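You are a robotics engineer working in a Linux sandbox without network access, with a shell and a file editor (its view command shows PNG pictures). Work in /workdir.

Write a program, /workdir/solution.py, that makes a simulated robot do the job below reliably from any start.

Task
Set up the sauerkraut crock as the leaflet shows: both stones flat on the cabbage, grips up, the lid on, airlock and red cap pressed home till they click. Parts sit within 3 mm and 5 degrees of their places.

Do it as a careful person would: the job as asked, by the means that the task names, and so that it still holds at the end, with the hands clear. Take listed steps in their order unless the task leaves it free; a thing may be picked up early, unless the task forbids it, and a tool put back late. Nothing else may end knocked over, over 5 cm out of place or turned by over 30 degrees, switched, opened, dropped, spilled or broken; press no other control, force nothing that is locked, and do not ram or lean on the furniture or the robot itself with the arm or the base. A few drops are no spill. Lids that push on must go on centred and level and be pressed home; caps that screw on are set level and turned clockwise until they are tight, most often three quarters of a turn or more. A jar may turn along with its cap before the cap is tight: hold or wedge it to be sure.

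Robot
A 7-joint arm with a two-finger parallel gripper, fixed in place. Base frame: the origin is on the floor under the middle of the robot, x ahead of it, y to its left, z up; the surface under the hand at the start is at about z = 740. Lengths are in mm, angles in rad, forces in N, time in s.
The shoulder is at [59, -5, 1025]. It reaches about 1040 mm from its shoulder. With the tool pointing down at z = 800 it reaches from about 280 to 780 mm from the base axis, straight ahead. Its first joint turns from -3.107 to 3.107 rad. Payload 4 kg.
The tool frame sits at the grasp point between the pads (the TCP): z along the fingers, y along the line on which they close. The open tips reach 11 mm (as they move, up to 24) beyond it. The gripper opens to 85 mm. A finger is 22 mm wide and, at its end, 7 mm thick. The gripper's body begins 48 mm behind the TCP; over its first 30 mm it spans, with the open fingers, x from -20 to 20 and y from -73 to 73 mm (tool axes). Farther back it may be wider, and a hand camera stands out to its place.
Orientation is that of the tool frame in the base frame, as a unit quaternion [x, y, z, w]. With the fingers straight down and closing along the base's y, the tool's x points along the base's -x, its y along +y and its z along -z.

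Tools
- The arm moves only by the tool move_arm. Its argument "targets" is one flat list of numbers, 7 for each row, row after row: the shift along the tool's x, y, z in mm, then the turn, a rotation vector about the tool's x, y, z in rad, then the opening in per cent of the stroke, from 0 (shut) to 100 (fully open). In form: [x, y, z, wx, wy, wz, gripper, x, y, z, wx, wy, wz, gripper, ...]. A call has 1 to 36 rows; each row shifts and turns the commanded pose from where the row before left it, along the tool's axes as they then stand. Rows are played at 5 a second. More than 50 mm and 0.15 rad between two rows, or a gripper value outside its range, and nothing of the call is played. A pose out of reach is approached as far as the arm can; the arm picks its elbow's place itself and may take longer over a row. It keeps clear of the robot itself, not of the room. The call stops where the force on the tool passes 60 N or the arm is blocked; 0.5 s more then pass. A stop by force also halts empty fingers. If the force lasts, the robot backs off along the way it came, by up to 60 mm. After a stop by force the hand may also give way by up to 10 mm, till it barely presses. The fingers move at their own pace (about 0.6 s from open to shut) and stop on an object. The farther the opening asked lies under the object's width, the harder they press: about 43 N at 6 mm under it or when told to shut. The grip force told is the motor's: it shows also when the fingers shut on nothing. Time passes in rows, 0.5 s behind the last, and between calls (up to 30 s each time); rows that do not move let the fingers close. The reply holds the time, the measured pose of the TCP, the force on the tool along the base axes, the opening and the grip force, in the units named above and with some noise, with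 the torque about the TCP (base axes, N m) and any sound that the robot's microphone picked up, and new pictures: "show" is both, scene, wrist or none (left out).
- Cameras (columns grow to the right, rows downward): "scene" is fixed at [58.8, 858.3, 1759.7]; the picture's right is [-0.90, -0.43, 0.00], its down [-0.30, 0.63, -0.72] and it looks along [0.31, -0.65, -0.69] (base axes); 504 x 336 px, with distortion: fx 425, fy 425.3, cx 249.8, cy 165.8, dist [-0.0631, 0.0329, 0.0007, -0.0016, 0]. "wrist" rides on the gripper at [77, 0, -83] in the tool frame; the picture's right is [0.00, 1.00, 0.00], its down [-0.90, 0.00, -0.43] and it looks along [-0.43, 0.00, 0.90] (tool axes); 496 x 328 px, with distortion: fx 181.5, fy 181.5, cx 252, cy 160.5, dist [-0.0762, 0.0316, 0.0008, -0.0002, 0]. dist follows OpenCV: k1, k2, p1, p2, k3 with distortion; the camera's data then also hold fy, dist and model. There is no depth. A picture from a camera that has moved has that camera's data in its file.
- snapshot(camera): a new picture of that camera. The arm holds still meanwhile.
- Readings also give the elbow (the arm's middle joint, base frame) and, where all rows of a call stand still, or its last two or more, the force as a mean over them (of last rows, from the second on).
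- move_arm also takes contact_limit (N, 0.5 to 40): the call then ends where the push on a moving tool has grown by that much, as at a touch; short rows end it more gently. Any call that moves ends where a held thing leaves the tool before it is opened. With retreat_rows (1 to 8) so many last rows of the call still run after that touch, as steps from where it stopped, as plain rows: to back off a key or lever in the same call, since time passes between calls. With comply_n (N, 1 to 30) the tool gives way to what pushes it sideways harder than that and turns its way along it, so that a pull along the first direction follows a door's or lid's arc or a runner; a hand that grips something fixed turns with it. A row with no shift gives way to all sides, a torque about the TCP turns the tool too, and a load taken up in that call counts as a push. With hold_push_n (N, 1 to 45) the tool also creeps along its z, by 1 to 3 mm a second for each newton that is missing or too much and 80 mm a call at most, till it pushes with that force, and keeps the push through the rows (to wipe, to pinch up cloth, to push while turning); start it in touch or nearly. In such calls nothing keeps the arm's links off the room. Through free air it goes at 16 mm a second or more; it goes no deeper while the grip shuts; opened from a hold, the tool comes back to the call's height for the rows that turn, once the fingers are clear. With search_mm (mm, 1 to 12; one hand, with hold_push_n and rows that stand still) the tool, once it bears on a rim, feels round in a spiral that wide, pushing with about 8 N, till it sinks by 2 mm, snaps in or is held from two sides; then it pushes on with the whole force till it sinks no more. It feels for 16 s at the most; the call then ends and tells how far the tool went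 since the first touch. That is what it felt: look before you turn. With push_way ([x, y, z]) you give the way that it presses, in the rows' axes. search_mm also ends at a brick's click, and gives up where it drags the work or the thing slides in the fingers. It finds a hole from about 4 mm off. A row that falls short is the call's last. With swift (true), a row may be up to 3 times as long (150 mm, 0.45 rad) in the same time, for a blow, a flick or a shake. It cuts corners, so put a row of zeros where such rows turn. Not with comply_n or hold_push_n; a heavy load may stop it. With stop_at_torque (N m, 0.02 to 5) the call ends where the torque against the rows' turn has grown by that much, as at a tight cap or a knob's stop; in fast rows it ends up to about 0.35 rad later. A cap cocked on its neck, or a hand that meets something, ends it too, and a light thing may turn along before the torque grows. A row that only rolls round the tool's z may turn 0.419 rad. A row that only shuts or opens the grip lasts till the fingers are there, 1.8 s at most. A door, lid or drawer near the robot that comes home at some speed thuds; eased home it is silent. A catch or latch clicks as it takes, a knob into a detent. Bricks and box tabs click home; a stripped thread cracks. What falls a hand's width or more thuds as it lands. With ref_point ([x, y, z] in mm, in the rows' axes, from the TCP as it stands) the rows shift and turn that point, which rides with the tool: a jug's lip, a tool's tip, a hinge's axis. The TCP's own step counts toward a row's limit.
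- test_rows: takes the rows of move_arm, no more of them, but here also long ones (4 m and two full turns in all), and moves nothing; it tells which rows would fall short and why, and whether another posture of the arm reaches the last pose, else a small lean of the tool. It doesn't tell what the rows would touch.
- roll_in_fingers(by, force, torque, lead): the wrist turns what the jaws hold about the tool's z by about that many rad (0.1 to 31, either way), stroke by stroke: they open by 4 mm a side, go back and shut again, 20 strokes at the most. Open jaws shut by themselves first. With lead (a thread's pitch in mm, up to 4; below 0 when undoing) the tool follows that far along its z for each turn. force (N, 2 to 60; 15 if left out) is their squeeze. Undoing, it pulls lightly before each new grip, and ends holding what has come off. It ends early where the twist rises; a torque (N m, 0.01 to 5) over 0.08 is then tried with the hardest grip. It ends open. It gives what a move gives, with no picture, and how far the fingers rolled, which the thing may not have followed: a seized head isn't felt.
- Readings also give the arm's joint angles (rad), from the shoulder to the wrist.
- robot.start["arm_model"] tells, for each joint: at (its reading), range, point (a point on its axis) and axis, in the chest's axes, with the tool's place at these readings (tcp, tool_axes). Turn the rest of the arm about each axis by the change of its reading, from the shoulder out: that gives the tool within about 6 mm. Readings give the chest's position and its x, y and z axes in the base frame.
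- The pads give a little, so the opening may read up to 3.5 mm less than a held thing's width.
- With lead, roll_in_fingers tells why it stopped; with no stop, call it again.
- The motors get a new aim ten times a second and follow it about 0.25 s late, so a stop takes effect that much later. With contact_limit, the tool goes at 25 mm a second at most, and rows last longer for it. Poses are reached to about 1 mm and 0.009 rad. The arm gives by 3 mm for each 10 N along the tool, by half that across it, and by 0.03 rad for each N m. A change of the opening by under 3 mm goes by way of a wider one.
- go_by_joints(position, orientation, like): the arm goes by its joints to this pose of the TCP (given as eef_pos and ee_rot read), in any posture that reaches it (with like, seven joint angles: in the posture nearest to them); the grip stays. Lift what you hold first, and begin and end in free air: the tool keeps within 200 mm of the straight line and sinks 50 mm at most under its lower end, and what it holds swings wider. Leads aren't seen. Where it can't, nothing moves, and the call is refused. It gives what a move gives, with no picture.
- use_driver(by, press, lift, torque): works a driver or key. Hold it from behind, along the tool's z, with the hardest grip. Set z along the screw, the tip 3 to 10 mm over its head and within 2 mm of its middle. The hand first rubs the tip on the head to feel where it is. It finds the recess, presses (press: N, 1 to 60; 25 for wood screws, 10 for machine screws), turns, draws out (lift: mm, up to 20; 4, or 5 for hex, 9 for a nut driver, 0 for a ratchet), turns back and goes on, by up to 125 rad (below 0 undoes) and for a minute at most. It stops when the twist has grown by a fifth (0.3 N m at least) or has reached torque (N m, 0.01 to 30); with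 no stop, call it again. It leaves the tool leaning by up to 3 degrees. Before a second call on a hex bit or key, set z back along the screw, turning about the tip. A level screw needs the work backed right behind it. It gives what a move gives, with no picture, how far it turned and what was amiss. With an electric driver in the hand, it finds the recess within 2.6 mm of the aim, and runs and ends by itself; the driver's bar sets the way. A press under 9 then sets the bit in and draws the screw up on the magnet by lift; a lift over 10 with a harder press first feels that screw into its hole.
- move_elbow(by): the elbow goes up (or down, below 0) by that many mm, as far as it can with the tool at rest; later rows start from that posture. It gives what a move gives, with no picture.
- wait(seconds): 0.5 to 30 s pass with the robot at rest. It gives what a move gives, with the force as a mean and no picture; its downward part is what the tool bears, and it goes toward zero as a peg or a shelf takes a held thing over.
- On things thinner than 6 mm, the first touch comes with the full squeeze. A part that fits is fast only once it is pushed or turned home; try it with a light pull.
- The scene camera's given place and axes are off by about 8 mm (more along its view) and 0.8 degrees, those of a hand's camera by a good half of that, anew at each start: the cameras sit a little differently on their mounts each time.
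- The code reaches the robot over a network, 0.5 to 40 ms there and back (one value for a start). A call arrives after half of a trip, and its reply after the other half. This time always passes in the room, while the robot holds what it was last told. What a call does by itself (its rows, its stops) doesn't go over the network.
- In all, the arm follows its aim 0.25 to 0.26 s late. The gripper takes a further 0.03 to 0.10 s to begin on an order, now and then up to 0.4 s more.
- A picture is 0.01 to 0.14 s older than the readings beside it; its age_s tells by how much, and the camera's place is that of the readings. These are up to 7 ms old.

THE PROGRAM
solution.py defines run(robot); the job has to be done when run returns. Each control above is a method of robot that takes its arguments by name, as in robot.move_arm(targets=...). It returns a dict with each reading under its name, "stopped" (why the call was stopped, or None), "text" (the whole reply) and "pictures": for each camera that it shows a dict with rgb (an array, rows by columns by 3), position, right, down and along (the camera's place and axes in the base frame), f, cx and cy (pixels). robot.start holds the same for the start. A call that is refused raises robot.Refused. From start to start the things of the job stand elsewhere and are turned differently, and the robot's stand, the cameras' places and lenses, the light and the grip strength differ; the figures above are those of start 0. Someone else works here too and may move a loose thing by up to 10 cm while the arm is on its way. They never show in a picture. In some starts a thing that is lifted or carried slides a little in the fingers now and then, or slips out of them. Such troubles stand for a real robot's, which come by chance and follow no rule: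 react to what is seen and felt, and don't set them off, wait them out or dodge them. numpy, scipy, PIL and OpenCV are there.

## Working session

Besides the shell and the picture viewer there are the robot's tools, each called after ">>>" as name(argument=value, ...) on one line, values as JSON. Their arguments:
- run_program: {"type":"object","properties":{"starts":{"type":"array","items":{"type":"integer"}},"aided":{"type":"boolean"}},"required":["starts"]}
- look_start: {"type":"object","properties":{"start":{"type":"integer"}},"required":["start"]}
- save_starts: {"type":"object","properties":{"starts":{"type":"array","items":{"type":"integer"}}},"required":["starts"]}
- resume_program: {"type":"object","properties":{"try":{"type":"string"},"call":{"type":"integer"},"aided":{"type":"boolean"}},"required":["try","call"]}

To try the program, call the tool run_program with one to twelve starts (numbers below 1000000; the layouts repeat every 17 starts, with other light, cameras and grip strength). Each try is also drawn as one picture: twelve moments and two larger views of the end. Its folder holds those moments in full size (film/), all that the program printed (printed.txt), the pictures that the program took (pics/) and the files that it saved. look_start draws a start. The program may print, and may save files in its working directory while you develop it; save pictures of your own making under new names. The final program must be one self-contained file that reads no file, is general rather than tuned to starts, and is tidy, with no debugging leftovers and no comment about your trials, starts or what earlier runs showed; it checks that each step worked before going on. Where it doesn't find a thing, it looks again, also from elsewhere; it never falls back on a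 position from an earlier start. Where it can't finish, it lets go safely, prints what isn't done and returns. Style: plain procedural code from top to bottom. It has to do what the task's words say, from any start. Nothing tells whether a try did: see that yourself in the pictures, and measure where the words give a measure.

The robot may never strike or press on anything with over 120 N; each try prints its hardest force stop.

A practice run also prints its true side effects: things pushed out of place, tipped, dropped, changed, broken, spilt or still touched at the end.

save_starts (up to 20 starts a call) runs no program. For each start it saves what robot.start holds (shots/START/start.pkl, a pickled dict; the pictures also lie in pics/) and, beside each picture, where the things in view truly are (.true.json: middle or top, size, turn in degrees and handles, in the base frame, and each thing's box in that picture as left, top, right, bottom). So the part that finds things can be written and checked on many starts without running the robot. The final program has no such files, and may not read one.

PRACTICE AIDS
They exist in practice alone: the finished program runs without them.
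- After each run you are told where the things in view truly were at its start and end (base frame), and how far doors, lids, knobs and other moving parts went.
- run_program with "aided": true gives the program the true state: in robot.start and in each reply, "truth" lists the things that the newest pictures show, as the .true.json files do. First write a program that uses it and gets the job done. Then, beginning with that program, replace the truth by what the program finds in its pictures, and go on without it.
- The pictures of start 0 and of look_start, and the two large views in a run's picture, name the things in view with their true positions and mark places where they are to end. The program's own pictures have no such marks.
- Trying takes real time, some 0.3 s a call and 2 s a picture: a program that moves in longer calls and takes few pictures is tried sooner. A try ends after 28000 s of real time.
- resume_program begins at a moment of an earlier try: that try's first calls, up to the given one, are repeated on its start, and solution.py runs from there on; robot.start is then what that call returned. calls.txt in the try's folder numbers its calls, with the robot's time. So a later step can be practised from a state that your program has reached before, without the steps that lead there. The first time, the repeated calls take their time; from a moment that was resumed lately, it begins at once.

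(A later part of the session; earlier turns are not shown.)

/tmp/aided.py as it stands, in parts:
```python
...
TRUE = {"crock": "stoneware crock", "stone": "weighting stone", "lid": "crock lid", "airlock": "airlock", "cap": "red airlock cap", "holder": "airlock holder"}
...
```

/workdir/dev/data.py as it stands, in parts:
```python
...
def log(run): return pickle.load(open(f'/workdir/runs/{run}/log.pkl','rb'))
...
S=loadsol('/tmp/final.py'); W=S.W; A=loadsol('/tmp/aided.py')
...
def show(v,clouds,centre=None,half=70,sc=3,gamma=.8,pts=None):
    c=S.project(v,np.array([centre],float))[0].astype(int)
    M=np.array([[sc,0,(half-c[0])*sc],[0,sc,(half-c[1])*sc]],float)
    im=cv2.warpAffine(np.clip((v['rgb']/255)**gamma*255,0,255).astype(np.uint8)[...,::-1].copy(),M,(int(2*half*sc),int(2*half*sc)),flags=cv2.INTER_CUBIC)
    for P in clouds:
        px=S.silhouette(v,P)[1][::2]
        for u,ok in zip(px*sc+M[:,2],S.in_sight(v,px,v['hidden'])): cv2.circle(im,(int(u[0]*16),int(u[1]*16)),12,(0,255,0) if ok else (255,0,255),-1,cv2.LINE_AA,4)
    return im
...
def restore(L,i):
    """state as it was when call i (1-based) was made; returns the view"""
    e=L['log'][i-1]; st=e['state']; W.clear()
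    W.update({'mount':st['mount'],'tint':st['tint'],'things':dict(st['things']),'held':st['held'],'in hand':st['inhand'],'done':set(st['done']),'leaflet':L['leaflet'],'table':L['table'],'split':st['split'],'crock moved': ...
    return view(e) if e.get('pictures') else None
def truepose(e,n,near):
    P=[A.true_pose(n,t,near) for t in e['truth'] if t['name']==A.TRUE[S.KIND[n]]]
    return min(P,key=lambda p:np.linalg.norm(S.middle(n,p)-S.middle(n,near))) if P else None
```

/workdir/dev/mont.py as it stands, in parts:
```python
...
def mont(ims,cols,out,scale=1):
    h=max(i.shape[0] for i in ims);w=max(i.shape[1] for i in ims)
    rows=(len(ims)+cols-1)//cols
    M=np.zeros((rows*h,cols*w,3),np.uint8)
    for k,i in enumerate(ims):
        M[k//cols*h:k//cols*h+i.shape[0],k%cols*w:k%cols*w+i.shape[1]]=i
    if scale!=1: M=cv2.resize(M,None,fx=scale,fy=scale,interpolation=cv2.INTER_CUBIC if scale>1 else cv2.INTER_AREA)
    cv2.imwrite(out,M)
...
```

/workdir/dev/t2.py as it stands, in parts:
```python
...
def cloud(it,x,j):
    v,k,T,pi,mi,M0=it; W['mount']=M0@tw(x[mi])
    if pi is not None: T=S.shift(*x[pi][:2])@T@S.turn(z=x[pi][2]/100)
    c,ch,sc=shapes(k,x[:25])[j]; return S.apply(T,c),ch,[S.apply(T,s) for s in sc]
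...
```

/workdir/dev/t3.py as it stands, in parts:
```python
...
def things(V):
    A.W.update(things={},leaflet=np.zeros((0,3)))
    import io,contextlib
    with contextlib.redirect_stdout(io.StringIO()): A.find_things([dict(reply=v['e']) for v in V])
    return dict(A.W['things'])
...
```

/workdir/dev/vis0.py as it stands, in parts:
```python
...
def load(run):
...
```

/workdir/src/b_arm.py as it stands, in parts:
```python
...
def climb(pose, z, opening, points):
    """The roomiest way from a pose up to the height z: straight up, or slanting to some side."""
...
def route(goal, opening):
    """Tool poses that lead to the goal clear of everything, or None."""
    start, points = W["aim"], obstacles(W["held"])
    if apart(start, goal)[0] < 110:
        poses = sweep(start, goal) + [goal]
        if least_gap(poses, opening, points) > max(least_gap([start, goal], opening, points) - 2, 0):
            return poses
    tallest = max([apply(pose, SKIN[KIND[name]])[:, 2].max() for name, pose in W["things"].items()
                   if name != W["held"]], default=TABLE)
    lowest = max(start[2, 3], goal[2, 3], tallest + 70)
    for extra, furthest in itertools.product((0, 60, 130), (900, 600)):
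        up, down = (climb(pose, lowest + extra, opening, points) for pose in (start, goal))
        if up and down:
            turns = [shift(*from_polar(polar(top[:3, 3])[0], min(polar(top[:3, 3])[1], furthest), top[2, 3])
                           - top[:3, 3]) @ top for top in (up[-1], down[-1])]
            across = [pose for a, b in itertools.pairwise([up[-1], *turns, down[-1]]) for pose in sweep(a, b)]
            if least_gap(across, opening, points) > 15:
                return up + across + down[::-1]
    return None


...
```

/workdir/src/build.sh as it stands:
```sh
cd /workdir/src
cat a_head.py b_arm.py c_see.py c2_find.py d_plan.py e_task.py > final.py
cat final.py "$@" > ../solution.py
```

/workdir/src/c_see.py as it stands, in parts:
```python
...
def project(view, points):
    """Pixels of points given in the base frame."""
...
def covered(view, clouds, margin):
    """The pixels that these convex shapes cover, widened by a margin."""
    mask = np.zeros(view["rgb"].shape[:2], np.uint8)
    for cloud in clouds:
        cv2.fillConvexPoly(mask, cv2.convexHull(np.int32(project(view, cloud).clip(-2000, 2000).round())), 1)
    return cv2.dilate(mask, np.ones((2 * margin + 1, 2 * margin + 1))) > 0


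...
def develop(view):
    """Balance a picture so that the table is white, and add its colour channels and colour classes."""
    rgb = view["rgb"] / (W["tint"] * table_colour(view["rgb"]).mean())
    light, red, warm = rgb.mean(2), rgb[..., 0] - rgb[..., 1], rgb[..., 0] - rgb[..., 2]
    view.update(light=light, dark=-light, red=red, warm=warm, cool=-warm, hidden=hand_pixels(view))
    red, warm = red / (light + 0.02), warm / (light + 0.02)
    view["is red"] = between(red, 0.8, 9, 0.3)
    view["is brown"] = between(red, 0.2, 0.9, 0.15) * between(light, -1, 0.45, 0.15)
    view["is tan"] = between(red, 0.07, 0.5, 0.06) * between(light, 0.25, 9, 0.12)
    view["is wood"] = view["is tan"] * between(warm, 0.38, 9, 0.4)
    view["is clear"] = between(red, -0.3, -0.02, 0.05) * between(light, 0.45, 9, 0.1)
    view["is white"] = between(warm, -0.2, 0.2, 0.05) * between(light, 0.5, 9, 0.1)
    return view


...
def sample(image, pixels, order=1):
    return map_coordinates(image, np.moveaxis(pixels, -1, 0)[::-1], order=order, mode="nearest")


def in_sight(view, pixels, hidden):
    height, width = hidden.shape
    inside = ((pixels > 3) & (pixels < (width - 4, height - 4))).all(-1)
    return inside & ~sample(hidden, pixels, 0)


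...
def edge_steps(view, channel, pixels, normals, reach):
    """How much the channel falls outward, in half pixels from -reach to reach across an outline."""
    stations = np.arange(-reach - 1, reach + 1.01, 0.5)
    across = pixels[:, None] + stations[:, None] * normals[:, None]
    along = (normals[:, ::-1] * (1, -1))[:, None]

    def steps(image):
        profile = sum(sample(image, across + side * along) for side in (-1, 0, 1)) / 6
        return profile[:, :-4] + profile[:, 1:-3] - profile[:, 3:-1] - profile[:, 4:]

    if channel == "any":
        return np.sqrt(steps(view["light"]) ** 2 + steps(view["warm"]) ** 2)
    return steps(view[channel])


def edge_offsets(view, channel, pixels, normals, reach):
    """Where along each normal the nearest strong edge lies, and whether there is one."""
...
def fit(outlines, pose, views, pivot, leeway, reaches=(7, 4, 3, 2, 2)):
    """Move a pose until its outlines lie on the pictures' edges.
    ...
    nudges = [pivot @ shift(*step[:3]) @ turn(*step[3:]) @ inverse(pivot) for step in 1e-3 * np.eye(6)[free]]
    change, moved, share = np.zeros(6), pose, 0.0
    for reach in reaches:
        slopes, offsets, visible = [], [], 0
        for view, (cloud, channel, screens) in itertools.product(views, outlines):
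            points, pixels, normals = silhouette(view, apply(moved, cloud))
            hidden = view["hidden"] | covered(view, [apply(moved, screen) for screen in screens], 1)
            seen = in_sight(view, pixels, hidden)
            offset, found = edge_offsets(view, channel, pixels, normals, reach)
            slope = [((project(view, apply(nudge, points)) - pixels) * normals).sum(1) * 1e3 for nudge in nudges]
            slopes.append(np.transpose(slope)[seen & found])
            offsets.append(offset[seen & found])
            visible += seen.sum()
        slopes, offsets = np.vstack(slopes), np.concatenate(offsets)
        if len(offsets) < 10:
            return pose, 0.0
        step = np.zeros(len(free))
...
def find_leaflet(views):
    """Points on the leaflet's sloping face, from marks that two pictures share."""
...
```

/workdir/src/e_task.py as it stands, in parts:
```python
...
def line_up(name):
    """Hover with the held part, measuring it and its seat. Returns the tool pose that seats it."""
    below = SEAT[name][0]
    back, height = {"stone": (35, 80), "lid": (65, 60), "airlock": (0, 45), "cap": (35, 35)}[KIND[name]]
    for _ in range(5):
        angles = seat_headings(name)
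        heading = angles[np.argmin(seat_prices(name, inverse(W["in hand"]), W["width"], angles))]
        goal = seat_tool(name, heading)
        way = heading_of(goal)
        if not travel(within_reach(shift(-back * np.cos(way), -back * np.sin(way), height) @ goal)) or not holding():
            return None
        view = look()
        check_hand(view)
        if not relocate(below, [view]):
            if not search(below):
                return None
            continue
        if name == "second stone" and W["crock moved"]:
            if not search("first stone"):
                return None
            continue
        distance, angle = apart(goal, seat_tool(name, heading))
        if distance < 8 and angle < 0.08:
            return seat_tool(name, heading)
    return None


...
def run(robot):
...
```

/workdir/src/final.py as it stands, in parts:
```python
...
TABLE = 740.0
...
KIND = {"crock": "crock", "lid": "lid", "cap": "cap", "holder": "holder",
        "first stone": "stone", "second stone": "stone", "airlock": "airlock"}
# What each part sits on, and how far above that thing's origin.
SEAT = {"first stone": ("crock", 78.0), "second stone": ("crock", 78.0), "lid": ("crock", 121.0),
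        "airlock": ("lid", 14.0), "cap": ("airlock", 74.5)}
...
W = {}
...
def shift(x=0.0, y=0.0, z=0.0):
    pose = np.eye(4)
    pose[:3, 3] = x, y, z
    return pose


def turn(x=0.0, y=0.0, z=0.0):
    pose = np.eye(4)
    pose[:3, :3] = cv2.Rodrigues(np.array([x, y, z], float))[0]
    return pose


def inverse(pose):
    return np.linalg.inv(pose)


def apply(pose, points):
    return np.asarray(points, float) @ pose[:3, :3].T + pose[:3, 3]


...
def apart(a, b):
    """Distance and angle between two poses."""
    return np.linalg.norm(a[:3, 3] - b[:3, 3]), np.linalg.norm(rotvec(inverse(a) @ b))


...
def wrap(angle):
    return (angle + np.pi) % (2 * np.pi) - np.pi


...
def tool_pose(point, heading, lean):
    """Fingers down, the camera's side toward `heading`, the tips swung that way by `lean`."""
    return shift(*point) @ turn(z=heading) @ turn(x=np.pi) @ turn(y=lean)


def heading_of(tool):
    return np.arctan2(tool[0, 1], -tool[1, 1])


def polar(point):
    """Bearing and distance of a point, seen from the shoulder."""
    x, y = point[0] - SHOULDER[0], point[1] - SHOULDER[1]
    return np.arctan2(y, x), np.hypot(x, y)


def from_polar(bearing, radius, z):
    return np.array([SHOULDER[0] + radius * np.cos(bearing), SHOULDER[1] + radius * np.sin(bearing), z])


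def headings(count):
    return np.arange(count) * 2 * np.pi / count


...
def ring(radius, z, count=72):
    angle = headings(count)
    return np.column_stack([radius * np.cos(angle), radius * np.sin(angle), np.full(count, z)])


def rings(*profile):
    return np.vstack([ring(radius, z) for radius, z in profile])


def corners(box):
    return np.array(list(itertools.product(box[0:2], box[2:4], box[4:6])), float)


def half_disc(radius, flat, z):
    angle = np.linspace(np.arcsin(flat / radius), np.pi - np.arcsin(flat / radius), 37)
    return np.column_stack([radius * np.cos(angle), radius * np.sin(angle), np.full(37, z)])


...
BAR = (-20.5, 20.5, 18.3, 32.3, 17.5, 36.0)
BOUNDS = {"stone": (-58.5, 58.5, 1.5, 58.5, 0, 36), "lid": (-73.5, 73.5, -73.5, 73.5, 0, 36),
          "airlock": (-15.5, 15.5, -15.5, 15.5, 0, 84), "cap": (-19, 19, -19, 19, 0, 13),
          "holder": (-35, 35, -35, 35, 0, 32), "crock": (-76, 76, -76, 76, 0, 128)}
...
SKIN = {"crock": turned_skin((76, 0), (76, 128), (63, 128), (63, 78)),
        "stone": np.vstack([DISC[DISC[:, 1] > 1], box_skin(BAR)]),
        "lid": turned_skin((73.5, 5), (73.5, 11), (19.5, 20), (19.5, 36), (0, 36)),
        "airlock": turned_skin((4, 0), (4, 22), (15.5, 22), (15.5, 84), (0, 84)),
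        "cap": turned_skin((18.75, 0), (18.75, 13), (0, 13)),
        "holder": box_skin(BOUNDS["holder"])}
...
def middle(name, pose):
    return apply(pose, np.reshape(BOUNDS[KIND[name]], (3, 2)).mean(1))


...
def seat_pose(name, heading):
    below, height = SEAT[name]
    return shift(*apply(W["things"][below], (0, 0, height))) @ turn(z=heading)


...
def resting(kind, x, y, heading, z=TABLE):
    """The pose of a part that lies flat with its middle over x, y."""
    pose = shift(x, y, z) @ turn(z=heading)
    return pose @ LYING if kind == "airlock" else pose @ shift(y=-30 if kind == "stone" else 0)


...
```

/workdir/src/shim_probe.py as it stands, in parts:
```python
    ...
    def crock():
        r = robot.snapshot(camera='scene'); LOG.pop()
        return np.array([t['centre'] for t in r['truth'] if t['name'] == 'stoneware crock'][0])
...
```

View /workdir/viz/a.png

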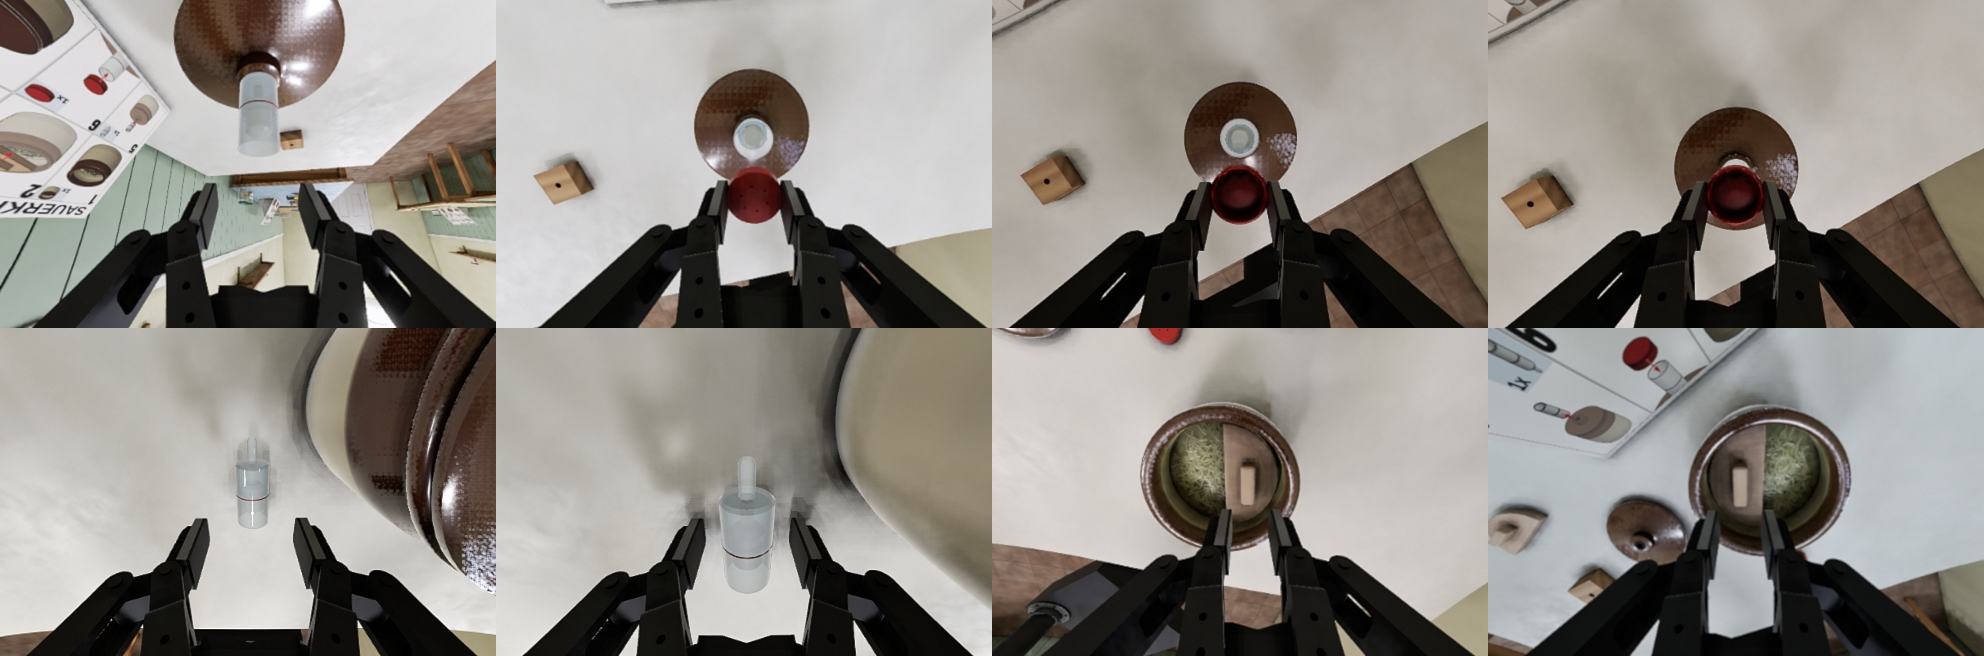

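```bash
cd /workdir; python - <<'E'
p='/workdir/src/b_arm.py'; s=open(p).read()
a=s.index('    for extra, furthest in'); b=s.index('            across = ')
s=s[:a]+'''    for extra, (furthest, upright) in itertools.product((0, 60, 130), ((900, False), (600, False), (560, True))):
        up, down = (climb(pose, lowest + extra, opening, points) for pose in (start, goal))
        if up and down:
            turns = []
            for top in (up[-1], down[-1]):
                bearing, radius = polar(top[:3, 3])
                point = from_polar(bearing, min(radius, furthest), top[2, 3])
                turns.append(tool_pose(point, heading_of(top), 0) if upright else shift(*point - top[:3, 3]) @ top)
'''+s[b:]
open(p,'w').write(s)
p='/workdir/src/c_see.py'; s=open(p).read()
s=s.replace('''    view["is red"] =''','''    view["tan"], view["scarlet"] = red.clip(-0.05, 0.25), red.clip(0.4, 1.4) / 3
    view["is bar"] = (8 * view["red"]).clip(0, 1.5)
    view["is red"] =''')
open(p,'w').write(s)
E
cat > src/c2_find.py <<'E'


# ---------------------------------------------------------------- recognising things

# The colour class of each shape, the height at which it shows best, and its number of headings.
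LOOKS = {"crock": ("is brown", 122, 1), "lid": ("is brown", 11, 1), "cap": ("is red", 7, 1),
         "holder": ("is wood", 20, 36), "stone": ("is tan", 10, 36), "bar": ("is bar", 36, 48),
         "airlock": ("is clear", 15.5, 48)}
BAND = rings((74.7, 95.5), (74.7, 123), (72.7, 126.5))
HALF = np.vstack([half_disc(57.85, 1.4, 0.5), half_disc(57.85, 1.4, 16.9)])
RIM, KNOB, GROMMET = rings((73.2, 10.2), (73.2, 12.1)), rings((19.5, 20), (19.5, 36)), ring(10.5, 35.2)
BODY, STEM = rings((15.5, 22), (15.5, 84)), rings((4, 0), (4, 22))
CAP = rings((17.6, 0), (18.65, 3), (18.65, 12.6))
BAR_TOP, BAR_FOOT = corners((-20, 20, 18.7, 31.9, 35, 35.5)), corners((-19, 19, 20, 30.6, 17, 28))
BAND_UNDER_LID, BODY_ON_LID = BAND - (0, 0, SEAT["lid"][1]), BODY + (0, 0, SEAT["airlock"][1])
OUTLINES = {"crock": [(BAND, "dark", [])],
            "stone": [(HALF, "tan", [corners(BAR)])],
            "lid": [(RIM, "dark", [KNOB])],
            "cap": [(CAP, "red", [])],
            "holder": [(corners(BOUNDS["holder"]), "tan", [])],
            "airlock": [(BODY, "cool", [STEM]), (STEM, "cool", [BODY])]}
# The outlines by which the parts are measured on the crock.
SEATED = {"stone": [(BAR_TOP, "light", [BAR_FOOT])],
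          "lid": [(RIM, "dark", [BAND_UNDER_LID, BODY_ON_LID]), (GROMMET, "dark", [])],
          "airlock": [(BODY, "cool", [])],
          "cap": [(CAP, "scarlet", [])]}


def distance_outside(shape, x, y):
    """How far points lie outside a shape seen from above, with the thing's middle at the origin."""
    if shape == "stone":
        return np.maximum(np.hypot(x, y + 30) - 58, -28.5 - y)
    if shape == "bar":
        return np.maximum(abs(x) - 20, abs(y + 4.7) - 6.5)
    if shape == "holder":
        return np.maximum(abs(x), abs(y)) - 35
    if shape == "airlock":
        return np.minimum(np.maximum(abs(x + 11) - 31, abs(y) - 15.5), np.maximum(abs(x - 30) - 12, abs(y) - 5))
    if shape == "crock":
        return abs(np.hypot(x, y) - 68) - 7
    return np.hypot(x, y) - BOUNDS[shape][1]


def from_above(views, channel, grid):
    """A colour class at a grid of points, as the mean over the pictures that show them."""
    total, count = 0.006, 0.02
    for view in views:
        pixels = project(view, grid.reshape(-1, 3))
        seen = in_sight(view, pixels, view["hidden"])
        total, count = total + seen * sample(view[channel], pixels), count + seen
    return np.float32(total / count).reshape(grid.shape[:2])


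def level_grid(centre, reach, cell, z):
    steps = np.arange(-int(reach / cell), int(reach / cell) + 1) * cell
    return np.dstack(np.broadcast_arrays(centre[0] + steps, centre[1] + steps[:, None], z))


def scan(shape, views, centre, reach, floor=TABLE):
    """A score up to 1, and the pose near `centre` at which a shape and its colour fit best."""
    channel, height, count = LOOKS[shape]
    cell, size = 2.0 if reach < 300 else 3.0, 90 if count == 1 else 70
    grid = level_grid(centre, reach + size, cell, floor + height)
    plan = from_above(views, channel, grid)
    away = np.linalg.norm(grid[..., :2] - centre[:2], axis=2)
    allowed = (away <= reach) & (grid[..., :2] @ W["table"][:, :2].T + W["table"][:, 2] < 0).all(2)
    best = (-1.0, None)
    for angle in headings(count):
        x, y, _ = np.moveaxis(apply(turn(z=-angle), level_grid((0, 0), size, cell, 0)), 2, 0)
        outside = distance_outside(shape, x, y)
        inner, outer = outside < 0, (outside > 1.5) & (outside < 11)
        scores = cv2.filter2D(plan, -1, inner / inner.sum() - outer / outer.sum()) - 0.05 * away / max(reach, 100)
        scores[~allowed] = -1
        if scores.max() > best[0]:
            x, y, _ = grid.reshape(-1, 3)[scores.argmax()]
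            best = (scores.max(), resting("stone" if shape == "bar" else shape, x, y, angle, floor))
    return best


def screened(view, clouds):
    """The picture with the pixels of these convex shapes taken as hidden."""
    camera = view["tool"] @ W["mount"]
    ahead = [cloud[apply(inverse(camera), cloud)[:, 2] > 20] for cloud in clouds]
    return dict(view, hidden=view["hidden"] | covered(view, [cloud for cloud in ahead if len(cloud) > 2], 2))


def find_table(views):
    """The edges of the table top, as rows a, b, c with a x + b y + c below 0 inside."""
    grid = level_grid(from_polar(W["bearing"], 500, 0), 700, 10, TABLE)
    white = cv2.erode(np.uint8(from_above(views, "is white", grid) > 0.6), np.ones((3, 3)))
    _, labels, stats, _ = cv2.connectedComponentsWithStats(white)
    return ConvexHull(grid[labels == 1 + stats[1:, cv2.CC_STAT_AREA].argmax(), :2]).equations


def stacked():
    """The crock and the parts that rest in or on it."""
    return {"crock"} | {name for name, pose in W["things"].items() if pose[2, 3] > TABLE + 45 and name != W["held"]}


def without_others(name, views):
    """The pictures without the held part and, for a thing on the table, without all other things."""
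    clouds = [apply(pose, SKIN[KIND[other]]) for other, pose in W["things"].items() if other not in (name, W["held"])]
    clouds = [] if name in stacked() else clouds + [W["leaflet"]]
    if W["held"]:
        return [screened(view, clouds + [apply(view["tool"] @ W["in hand"], SKIN[KIND[W["held"]]])]) for view in views]
    return [screened(view, clouds) for view in views]


def values_at(views, channel, points):
    """A channel's mean at these points, over the pictures that show most of them; else nan."""
    values = []
    for view in views:
        pixels = project(view, points)
        seen = in_sight(view, pixels, view["hidden"])
        if seen.mean() > 0.5:
            values.append(sample(view[channel], pixels[seen]).mean())
    return np.mean(values) if values else np.nan


def stem_contrast(pose, views):
    """How much the place of the airlock's stem stands out from the table on both its sides."""
    strips = [values_at(views, "is clear", apply(pose, [(0, y, z) for z in range(2, 13)])) for y in (-8, -2, 2, 8)]
    return np.nan_to_num(np.dot((-1, 1, 1, -1), strips), nan=0.1)


def open_side_up(pose, views):
    """Whether the cap shows its dark inside."""
    inside, edge = (values_at(views, "red", apply(pose, ring(radius, 12.6))) for radius in (12.5, 16.8))
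    W["dbg2"] = inside / edge
    return inside < 0.75 * edge


def settle(name, pose, outlines, views, leeway=5.0):
    """Fit a level thing's place and heading; None where too little of its outline is found."""
    leeway = (leeway, leeway, 0, 0, 0, 0.1 * (KIND[name] in ("stone", "holder") or abs(pose[2, 2]) < 0.5))
    pose, share = fit(outlines, pose, views, shift(*middle(name, pose)), leeway, (4, 3, 2, 2))
    W["dbg"] = (W["dbg"][0], share)
    return pose if share > 0.3 else None


def detect(name, views, centre, reach):
    """The pose of a thing on the table; None where it isn't seen."""
    kind, views = KIND[name], without_others(name, views)
    score, pose = scan(kind, views, centre, reach)
    W["dbg"] = (score, 0)
    pose = settle(name, pose, OUTLINES[kind], views) if score > 0.2 else None
    if pose is not None and kind == "airlock":
        pose = max(pose, pose @ shift(z=106) @ turn(x=np.pi), key=lambda option: stem_contrast(option, views))
    if pose is not None and kind == "cap":
        W["cap upside down"] = open_side_up(pose, views)
    return pose


def find_things(views, names):
    """Look for these things anywhere on the table."""
    for name in names:
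        pose = detect(name, views, from_polar(W["bearing"], 520, 0), 520)
        if pose is not None:
            W["things"][name] = pose
        if name == "crock" and not len(W["leaflet"]):
            W["leaflet"] = find_leaflet(without_others("lid", views))


def follow_crock(views, reach):
    """Find the crock again, open or closed, and move along what it bears; tells whether it is there."""
    old = W["things"]["crock"]
    if "lid" in stacked():
        score, pose = scan("lid", views, old[:3, 3], reach, TABLE + SEAT["lid"][1])
        outline = np.vstack([BAND, RIM + (0, 0, SEAT["lid"][1])])
    else:
        (score, pose), outline = scan("crock", views, old[:3, 3], reach), BAND
    W["dbg"] = (score, 0)
    pose = settle("crock", shift(*pose[:2, 3], TABLE), [(outline, "dark", [])], views) if score > 0.15 else None
    if pose is None:
        return False
    W["split unsure"] |= apart(old, pose)[0] > 4 and len(stacked()) > 1
    for name in stacked():
        W["things"][name] = shift(*(pose - old)[:3, 3]) @ W["things"][name]
    return True


def stone_in_crock(name, views):
    """The pose of a stone on the cabbage, by its bright grip; None where there is none."""
    axis = apply(W["things"]["crock"], (0, 0, SEAT[name][1]))
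    other = [apply(W["things"][other], corners(BAR)) for other in stacked() - {name, "crock"}]
    views = [screened(view, other) for view in views]
    score, pose = scan("bar", views, axis, 38, axis[2])
    W["dbg"] = (score, 0)
    if score < 0.2:
        return None
    pose = min(pose, pose @ shift(y=50.6) @ turn(z=np.pi), key=lambda option: np.linalg.norm(option[:3, 3] - axis))
    return settle(name, pose, SEATED["stone"], views)


def relocate(name, views, reach=130):
    """Measure a thing again, on the table or on the crock; tells whether it is there."""
    old, kind = W["things"][name], KIND[name]
    if name in stacked():
        views = without_others(name, views)
        if not follow_crock(views, reach):
            return False
        if name == "crock":
            return True
        pose = stone_in_crock(name, views) if kind == "stone" else settle(name, W["things"][name], SEATED[kind], views, 2)
    else:
        pose = detect(name, views, middle(name, old), reach)
    if pose is not None:
        W["things"][name] = shift(*(pose - old)[:3, 3]) @ old if kind in ("lid", "cap") else pose
    return pose is not None


def check_hand(view):
    """Measure how the held part sits between the fingers, where it may have slid or swung."""
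    kind = KIND[W["held"]]
    outlines = [(cloud, "any" if kind == "stone" else channel, screens) for cloud, channel, screens in OUTLINES[kind]]
    pose, share = fit(outlines, view["tool"] @ W["in hand"], [view], view["tool"], (2, 0, 2, 0, 0.04, 0))
    W["dbg"] = (pose, share)
E
sed -i 's/"crock moved"/"split unsure"/g' src/e_task.py; sed -i "s/'crock moved'/'split unsure'/g" src/shim_*.py dev/data.py
cd dev; cat > ev.py <<'E'
# replay relocate() on all logged pictures; errors by kind of look
from data import *
RUNS=sorted(r.split('/')[-2] for r in glob.glob('/workdir/runs/0[12][0-9]_*/log.pkl') if r.split('/')[-2][:3]>='018' and 'truth' in pickle.load(open(r,'rb'))['start'])
def target(e):
    st=e['state']; stack=e['stack']
    todo=[n for n in S.SEAT if n not in st['done']]
    if 'line_up' in stack and 'search' not in stack and st['held']: return S.SEAT[st['held']][0],'seat'
    if stack[1] in('approach','in_place') and todo: return todo[0],stack[1][:3]
    return None,None
def one(run):
    L=log(run); R=[]; rng=np.random.default_rng(0)
    for i,e in enumerate(L['log'],1):
        if not e.get('pictures'): continue
        n,c=target(e)
        if not n: continue
        v=restore(L,i); t=truepose(e,n,W['things'][n])
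        if t is None or np.linalg.norm(S.middle(n,t)-S.middle(n,W['things'][n]))>100: continue
        tilt=min([x for x in e['truth'] if x['name']==A.TRUE[S.KIND[n]]],key=lambda x:np.linalg.norm(x['centre']-S.middle(n,t)))['tilt']
        if c=='app': c='near' if v['tool'][2,3]-S.middle(n,t)[2]<50 else 'hover'
        if n in S.stacked() and c!='seat': c='on-'+c
        W['things'][n]=S.shift(*rng.normal(0,1,2))@W['things'][n]; W['dbg']=(0,0); W['dbg2']=0
        ok=S.relocate(n,[v]); p=W['things'][n]
        d=S.turn(z=-S.heading_of(v['tool']))[:3,:3]@(S.middle(n,p)-S.middle(n,t))
        ax=2 if n=='airlock' else 0
        a=np.degrees(S.wrap(np.arctan2(p[1,ax],p[0,ax])-np.arctan2(t[1,ax],t[0,ax]))) if S.KIND[n]=='stone' or (n=='airlock' and tilt>45) else 0
        R.append((S.KIND[n]+' '+c,run[4:]+':%d'%i,ok,d,a,W['dbg'],tilt,W['dbg2']))
    return R
if __name__=='__main__':
    from multiprocessing import Pool
    cv2.setNumThreads(1)
    R=sum(Pool(2).map(one,[r for r in RUNS if len(sys.argv)<2 or r[:3] in sys.argv],1),[])
    for c in sorted({r[0] for r in R}):
        G=[r for r in R if r[0]==c and r[2] and np.hypot(*r[3][:2])<3 and abs(r[4])<4]; B=[r for r in R if r[0]==c and not any(r is g for g in G)]
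        D=np.array([[*r[3][:2],r[4]] for r in G]); q=np.array([r[5] for r in G])
        print('%-17s n%3d mean'%(c,len(G)),D.mean(0),'sd',D.std(0),'min score %.2f share %.2f'%tuple(q.min(0)),'BAD',len(B),[(r[1][5:],r[2],r[3][:2].round().tolist(),int(r[4]),np.round(r[5],2).tolist()) for r in B[:3]] if B else '')
    for tl in (0,180): print('cap tilt',tl,np.percentile([r[7] for r in R if r[0] in('cap hover','cap near') and abs(r[6]-tl)<20] or [0],(0,50,100)).round(2).tolist())
E
OMP_NUM_THREADS=1 python ev.py
```

```text
airlock hover     n 18 mean [-0.2  0.1 -0.2] sd [0.7 0.3 0.5] min score 0.43 share 0.33 BAD 4 [('30:86', False, [1.0, 0.0], 0, [0.52, 0.21]), ('32:122', False, [-1.0, 3.0], 0, [0.46, 0.29]), ('32:180', True, [6.0, 0.0], 0, [0.34, 0.42])]
airlock near      n 13 mean [-0.1  0.1 -0.1] sd [0.5 0.5 0.4] min score 0.40 share 0.36 BAD 4 [('30:89', False, [0.0, -0.0], 0, [0.58, 0.11]), ('31:104', False, [-0.0, 1.0], 0, [0.46, 0.3]), ('31:141', True, [4.0, -0.0], 0, [0.49, 0.32])]
airlock on-in_    n  7 mean [-0.6  0.   0. ] sd [0.5 0.4 0. ] min score 0.29 share 0.39 BAD 0 
airlock seat      n 37 mean [0.2 0.7 0. ] sd [0.4 0.3 0. ] min score 0.51 share 0.60 BAD 0 
cap hover         n 12 mean [-0.2  0.5  0. ] sd [0.5 0.4 0. ] min score 0.65 share 0.67 BAD 0 
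cap near          n  9 mean [-0.   0.1  0. ] sd [0.8 0.4 0. ] min score 0.62 share 0.46 BAD 1 [('26:179', True, [-4.0, -0.0], 0, [0.77, 0.34])]
cap on-in_        n  4 mean [-0.7 -0.3  0. ] sd [0.8 0.2 0. ] min score 0.58 share 0.75 BAD 0 
crock seat        n 55 mean [-0.7  0.   0. ] sd [0.5 0.6 0. ] min score 0.37 share 0.76 BAD 0 
lid hover         n  7 mean [0.6 0.2 0. ] sd [0.4 0.6 0. ] min score 0.65 share 0.72 BAD 0 
lid near          n  7 mean [0.4 0.1 0. ] sd [0.3 0.4 0. ] min score 0.51 share 0.72 BAD 0 
lid on-in_        n  7 mean [0.6 0.3 0. ] sd [0.4 0.5 0. ] min score 0.66 share 0.96 BAD 0 
lid seat          n  6 mean [ 0.3 -0.   0. ] sd [0.5 0.5 0. ] min score 0.33 share 0.95 BAD 1 [('29:93', False, [11.0, 1.0], 0, [0.33, 0.21])]
stone hover       n 25 mean [ 0.8  0.1 -0.1] sd [0.7 0.6 0.5] min score 0.74 share 0.51 BAD 0 
stone near        n 18 mean [ 0.5  0.1 -0.2] sd [1.  0.5 0.9] min score 0.45 share 0.62 BAD 3 [('26:40', True, [-0.0, -3.0], 5, [0.54, 0.64]), ('31:28', False, [72.0, 6.0], -2, [0.43, 0.0]), ('32:80', True, [3.0, -1.0], 4, [0.62, 0.54])]
stone on-hover    n  2 mean [0.8 0.3 0.8] sd [0.1 0.9 0.2] min score 0.25 share 0.97 BAD 12 [('28:34', True, [28.0, 16.0], 0, [0.36, 0.73]), ('28:50', True, [30.0, 15.0], 0, [0.37, 0.71]), ('28:61', True, [32.0, 15.0], 0, [0.36, 0.74])]
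stone on-in_      n  3 mean [ 1.  -0.5 -0. ] sd [0.4 0.5 0.2] min score 0.28 share 0.97 BAD 25 [('26:33', True, [31.0, -14.0], 0, [0.36, 0.78]), ('26:111', False, [-1.0, 1.0], 0, [0.27, 0.0]), ('28:31', True, [30.0, 15.0], 0, [0.35, 0.73])]
stone on-near     n  5 mean [ 0.7  0.3 -0.3] sd [0.2 0.7 0.3] min score 0.26 share 0.78 BAD 9 [('28:37', False, [-2.0, -3.0], 0, [0.27, 0.22]), ('28:53', False, [1.0, -0.0], 0, [0.27, 0.18]), ('28:64', False, [-6.0, 4.0], 0, [0.29, 0.28])]
cap tilt 0 [1.02, 1.09, 1.57]
cap tilt 180 [0.34, 0.48, 0.61]
```

```bash
cd /workdir/dev; cat > sh.py <<'E'
# sh.py run:call:name:channel ... : picture with the fitted outline, and the channel
from data import *
ims=[]
for a in sys.argv[1:]:
    s,i,n,ch=a.split(':'); n={'1':'first stone','2':'second stone'}.get(n,n)
    L=log(sorted(glob.glob(f'/workdir/runs/*_start{s}'))[-1].split('/')[-1] if '_' not in s else s); v=restore(L,int(i)); W['dbg']=(0,0)
    t=truepose(v['e'],n,W['things'][n]); ok=S.relocate(n,[v]); p=W['things'][n]
    O=(S.SEATED if n in S.stacked()-{'crock'} else S.OUTLINES)[S.KIND[n]]; v2=S.without_others(n,[v])[0]
    c=S.middle(n,t if t is not None else p); half=int(np.clip(np.ptp(S.project(v,S.apply(p,S.SKIN[S.KIND[n]])),axis=0).max()*.7,40,120))
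    im=show(v2,[S.apply(p,o[0]) for o in O],c,half=half,sc=160/half); cv2.putText(im,a+' %s'%ok,(3,14),0,.45,(255,0,0),1)
    x=v[ch]; px=S.project(v,[c])[0].astype(int); sub=x[max(px[1]-half,0):px[1]+half,max(px[0]-half,0):px[0]+half]; lo,hi=np.percentile(sub,(2,98))
    ims+=[im,show(dict(v,rgb=np.clip((x-lo)/(hi-lo),0,1)[...,None].repeat(3,2)*255),[],c,half=half,sc=160/half,gamma=1)]
mont(ims,6,'/workdir/viz/a.png')
E
python sh.py '28:31:1:is bar' '26:111:2:is bar' '28:37:1:light' 30:86:airlock:cool 32:180:airlock:cool 31:141:airlock:red 26:179:cap:red 29:93:lid:light 32:80:2:tan
```

```text
(no output)
```

View /workdir/viz/a.png

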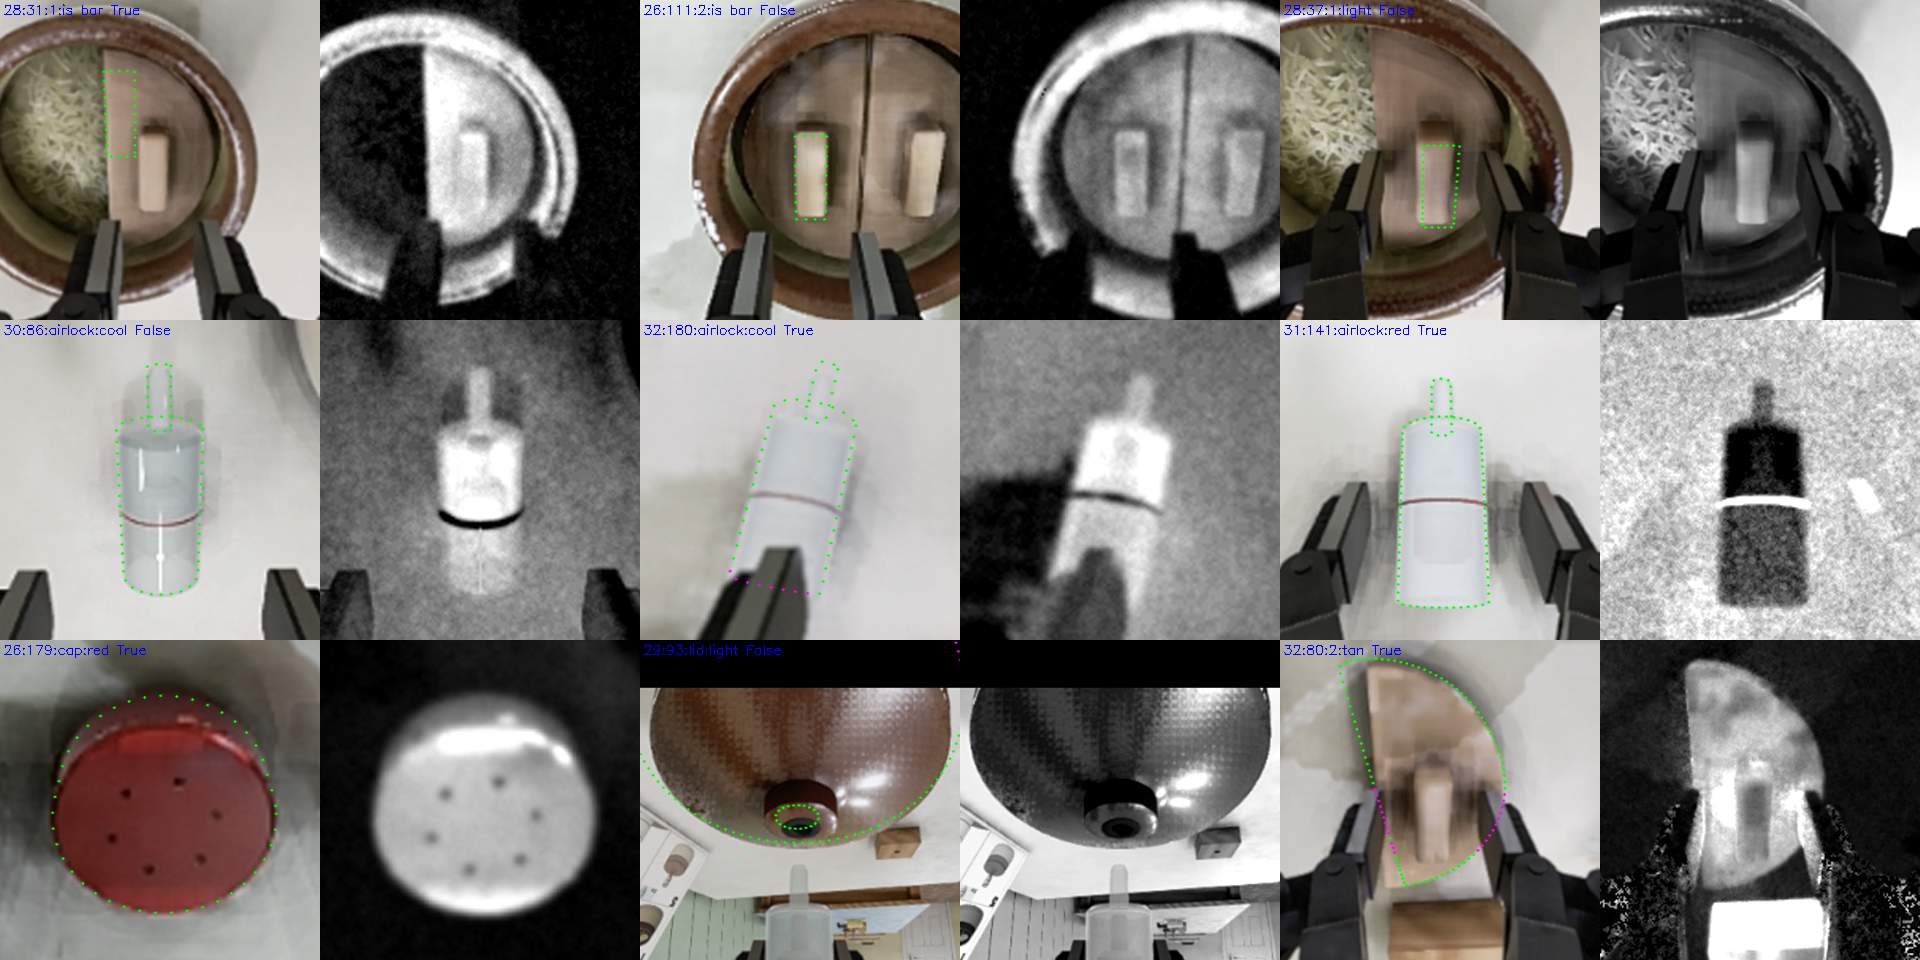

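```bash
cd /workdir; python - <<'E'
p='/workdir/src/c_see.py'; s=open(p).read()
s=s.replace('''    view["tan"], view["scarlet"] = red.clip(-0.05, 0.25), red.clip(0.4, 1.4) / 3
    view["is bar"] = (8 * view["red"]).clip(0, 1.5)
''','''    view.update(tan=red.clip(-0.05, 0.25), pink=red.clip(0, 0.7), scarlet=red.clip(0.5, 1.4) / 3)
''').replace('cool=-warm','cool=-3 * warm')
s=s.replace('''    """How much the channel falls outward, in half pixels from -reach to reach across an outline."""''','''    """How much the channel falls outward, in half pixels from -reach to reach across an outline.

    "any" takes a step of either sign, and "line" the height of a thin red line.
    """''')
s=s.replace('''    if channel == "any":''','''    if channel == "line":
        return sum(sample(view["red"], across[:, 2:-2] + side * along) for side in (-1, 0, 1))
    if channel == "any":''')
s=s.replace('''            offset, found = edge_offsets(''','''            if channel == "line":
                seen &= ((points - apply(moved, cloud.mean(0))) * ((view["tool"] @ W["mount"])[:3, 3] - points)).sum(1) > 0
            offset, found = edge_offsets(''')
open(p,'w').write(s)
p='/workdir/src/c2_find.py'; s=open(p).read()
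s=s.replace(''' "bar": ("is bar", 36, 48),
         "airlock"''',''' "airlock"''')
s=s.replace('''    if shape == "bar":
        return np.maximum(abs(x) - 20, abs(y + 4.7) - 6.5)
''','').replace('resting("stone" if shape == "bar" else shape,','resting(shape,')
s=s.replace('"cap": [(CAP, "red", [])]','"cap": [(CAP, "pink", [])]')
s=s.replace('(STEM, "cool", [BODY])]}','(STEM, "cool", [BODY]), (ring(15.6, 52), "line", [])]}')
a=s.index('def stem_contrast('); b=s.index('def open_side_up(')
s=s[:a]+'''def stem_evidence(pose, views):
    """How well an airlock lies this way round: its stem shows, and the water at that end is bluer."""
    stem = [values_at(views, "is clear", apply(pose, [(0, y, z) for z in range(2, 13)])) for y in (-8, -2, 2, 8)]
    halves = [values_at(views, "cool", apply(pose, [(0, y, z + dz) for y in range(-9, 10, 3) for dz in (-4, 0, 4)]))
              for z in (34, 72)]
    return np.nan_to_num(np.dot((-1, 1, 1, -1), stem), nan=0.1) + 5 * np.nan_to_num(halves[0] - halves[1])


'''+s[b:]
s=s.replace('stem_contrast','stem_evidence')
a=s.index('def settle('); b=s.index('def find_things(')
s=s[:a]+'''def settle(name, starts, outlines, views, leeway=5.0):
    """The best fit of a level thing's place and heading from these starts; None where none fits."""
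    fits = []
    for pose in starts:
        centre = middle(name, pose)
        turns = KIND[name] in ("stone", "holder") or abs(pose[2, 2]) < 0.5
        nearest = min(np.linalg.norm((view["tool"] @ W["mount"])[:3, 3] - centre) for view in views)
        reach = int(np.clip(200 * leeway / nearest, 3, 8))
        fits.append(fit(outlines, pose, views, shift(*centre), (leeway, leeway, 0, 0, 0, 0.1 * turns), (reach, reach, 3, 2, 2)))
    pose, share = max(fits, key=lambda option: option[1])
    W["dbg"] = (W["dbg"][0], share)
    return pose if share > 0.35 else None


def detect(name, views, centre, reach):
    """The pose of a thing on the table; None where it isn't seen."""
    kind, views = KIND[name], without_others(name, views)
    score, pose = scan(kind, views, centre, reach)
    W["dbg"] = (score, 0)
    if score < 0.2:
        return None
    starts = [pose, pose @ shift(z=106) @ turn(x=np.pi)] if kind == "airlock" else [pose]
    if name in W["things"] and np.linalg.norm(middle(name, pose) - centre) < 15:
        starts.append(W["things"][name])
    pose = settle(name, starts, OUTLINES[kind], views)
    if pose is not None and kind == "airlock":
        pose = max(pose, pose @ shift(z=104) @ turn(x=np.pi), key=lambda option: stem_evidence(option, views))
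        pose = settle(name, [pose], OUTLINES[kind], views, 3)
    if pose is not None and kind == "cap":
        W["cap upside down"] = open_side_up(pose, views)
    return pose


'''+s[b:]
s=s.replace('''    pose = settle("crock", shift(*pose[:2, 3], TABLE), [(outline, "dark", [])], views) if score > 0.15 else None''','''    starts = [shift(*pose[:2, 3], TABLE), old][:1 + (np.linalg.norm((pose - old)[:2, 3]) < 25)]
    pose = settle("crock", starts, [(outline, "dark", [])], views) if score > 0.15 else None''')
a=s.index('def stone_in_crock('); b=s.index('def relocate(')
s=s[:a]+'''def stone_in_crock(name, views):
    """The pose of a stone on the cabbage, by its colour and its bright grip; None where there is none."""
    poses = [seat_pose(name, angle) @ shift(x, y) for angle in headings(72) for x in (-4, 0, 4) for y in range(-24, 5, 3)]
    for other in stacked() - {name, "crock"}:
        poses = [pose for pose in poses if np.linalg.norm(middle(name, pose) - middle(other, W["things"][other])) > 40]
    spots = ([(x, y, 36) for x in range(-16, 17, 8) for y in (21.5, 25.3, 29)],
             [(x, y, 36) for x in range(-16, 17, 8) for y in (14, 37)] + [(-26, 25, 36), (26, 25, 36)],
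             half_disc(44, 8, 17)[::3])
    grip, beside, body = (from_above(views, channel, np.array([apply(pose, points) for pose in poses])).mean(1)
                          for channel, points in zip(("light", "light", "is tan"), spots))
    scores = grip - beside + 0.3 * body
    W["dbg"] = (scores.max(), 0)
    starts = [poses[scores.argmax()], W["things"][name]]
    return settle(name, starts[:1 + (apart(*starts)[1] < 0.3)], SEATED["stone"], views, 3) if scores.max() > 0.2 else None


'''+s[b:]
s=s.replace('settle(name, W["things"][name], SEATED[kind], views, 2)','settle(name, [W["things"][name]], SEATED[kind], views, 2)')
open(p,'w').write(s)
E
cd dev; OMP_NUM_THREADS=1 python ev.py
```

```text
airlock hover     n 21 mean [0.2 0.1 0. ] sd [0.4 0.4 0.7] min score 0.43 share 0.70 BAD 1 [('32:180', True, [5.0, 1.0], 0, [0.34, 0.57])]
airlock near      n 16 mean [-0.1  0.1  0. ] sd [0.4 0.4 0.4] min score 0.46 share 0.60 BAD 1 [('34:148', True, [23.0, 0.0], 179, [0.4, 0.48])]
airlock on-in_    n  7 mean [-0.5  0.1  0. ] sd [0.6 0.3 0. ] min score 0.29 share 0.64 BAD 0 
airlock seat      n 36 mean [0.2 0.7 0. ] sd [0.4 0.3 0. ] min score 0.51 share 0.56 BAD 1 [('33:152', True, [2.0, 4.0], 0, [0.53, 0.38])]
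cap hover         n 12 mean [0.2 0.4 0. ] sd [0.5 0.4 0. ] min score 0.65 share 0.95 BAD 0 
cap near          n 10 mean [0.4 0.1 0. ] sd [0.5 0.3 0. ] min score 0.62 share 0.60 BAD 0 
cap on-in_        n  4 mean [-0.8 -0.4  0. ] sd [0.9 0.2 0. ] min score 0.58 share 0.77 BAD 0 
crock seat        n 55 mean [-0.7  0.   0. ] sd [0.5 0.6 0. ] min score 0.37 share 0.77 BAD 0 
lid hover         n  7 mean [0.6 0.2 0. ] sd [0.4 0.6 0. ] min score 0.65 share 0.72 BAD 0 
lid near          n  7 mean [0.4 0.1 0. ] sd [0.3 0.4 0. ] min score 0.51 share 0.72 BAD 0 
lid on-in_        n  7 mean [0.6 0.3 0. ] sd [0.4 0.5 0. ] min score 0.66 share 0.96 BAD 0 
lid seat          n  7 mean [ 0.3 -0.   0. ] sd [0.5 0.4 0. ] min score 0.33 share 0.93 BAD 0 
stone hover       n 25 mean [ 0.8  0.1 -0.1] sd [0.7 0.6 0.5] min score 0.74 share 0.51 BAD 0 
stone near        n 20 mean [ 1.2 -0.1  0.2] sd [0.7 0.7 1.2] min score 0.45 share 0.66 BAD 1 [('31:28', False, [72.0, 6.0], -2, [0.43, 0.0])]
stone on-hover    n 14 mean [0.3 0.4 0.1] sd [0.3 0.6 0.5] min score 0.63 share 0.96 BAD 0 
stone on-in_      n 28 mean [ 0.4  0.3 -0. ] sd [0.5 0.7 0.7] min score 0.52 share 0.82 BAD 0 
stone on-near     n 13 mean [ 0.7  0.2 -0.4] sd [0.3 0.7 0.9] min score 0.46 share 0.64 BAD 1 [('32:46', False, [-1.0, 0.0], 0, [0.25, 0.31])]
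cap tilt 0 [0.89, 1.08, 1.16]
cap tilt 180 [0.35, 0.47, 0.58]
```

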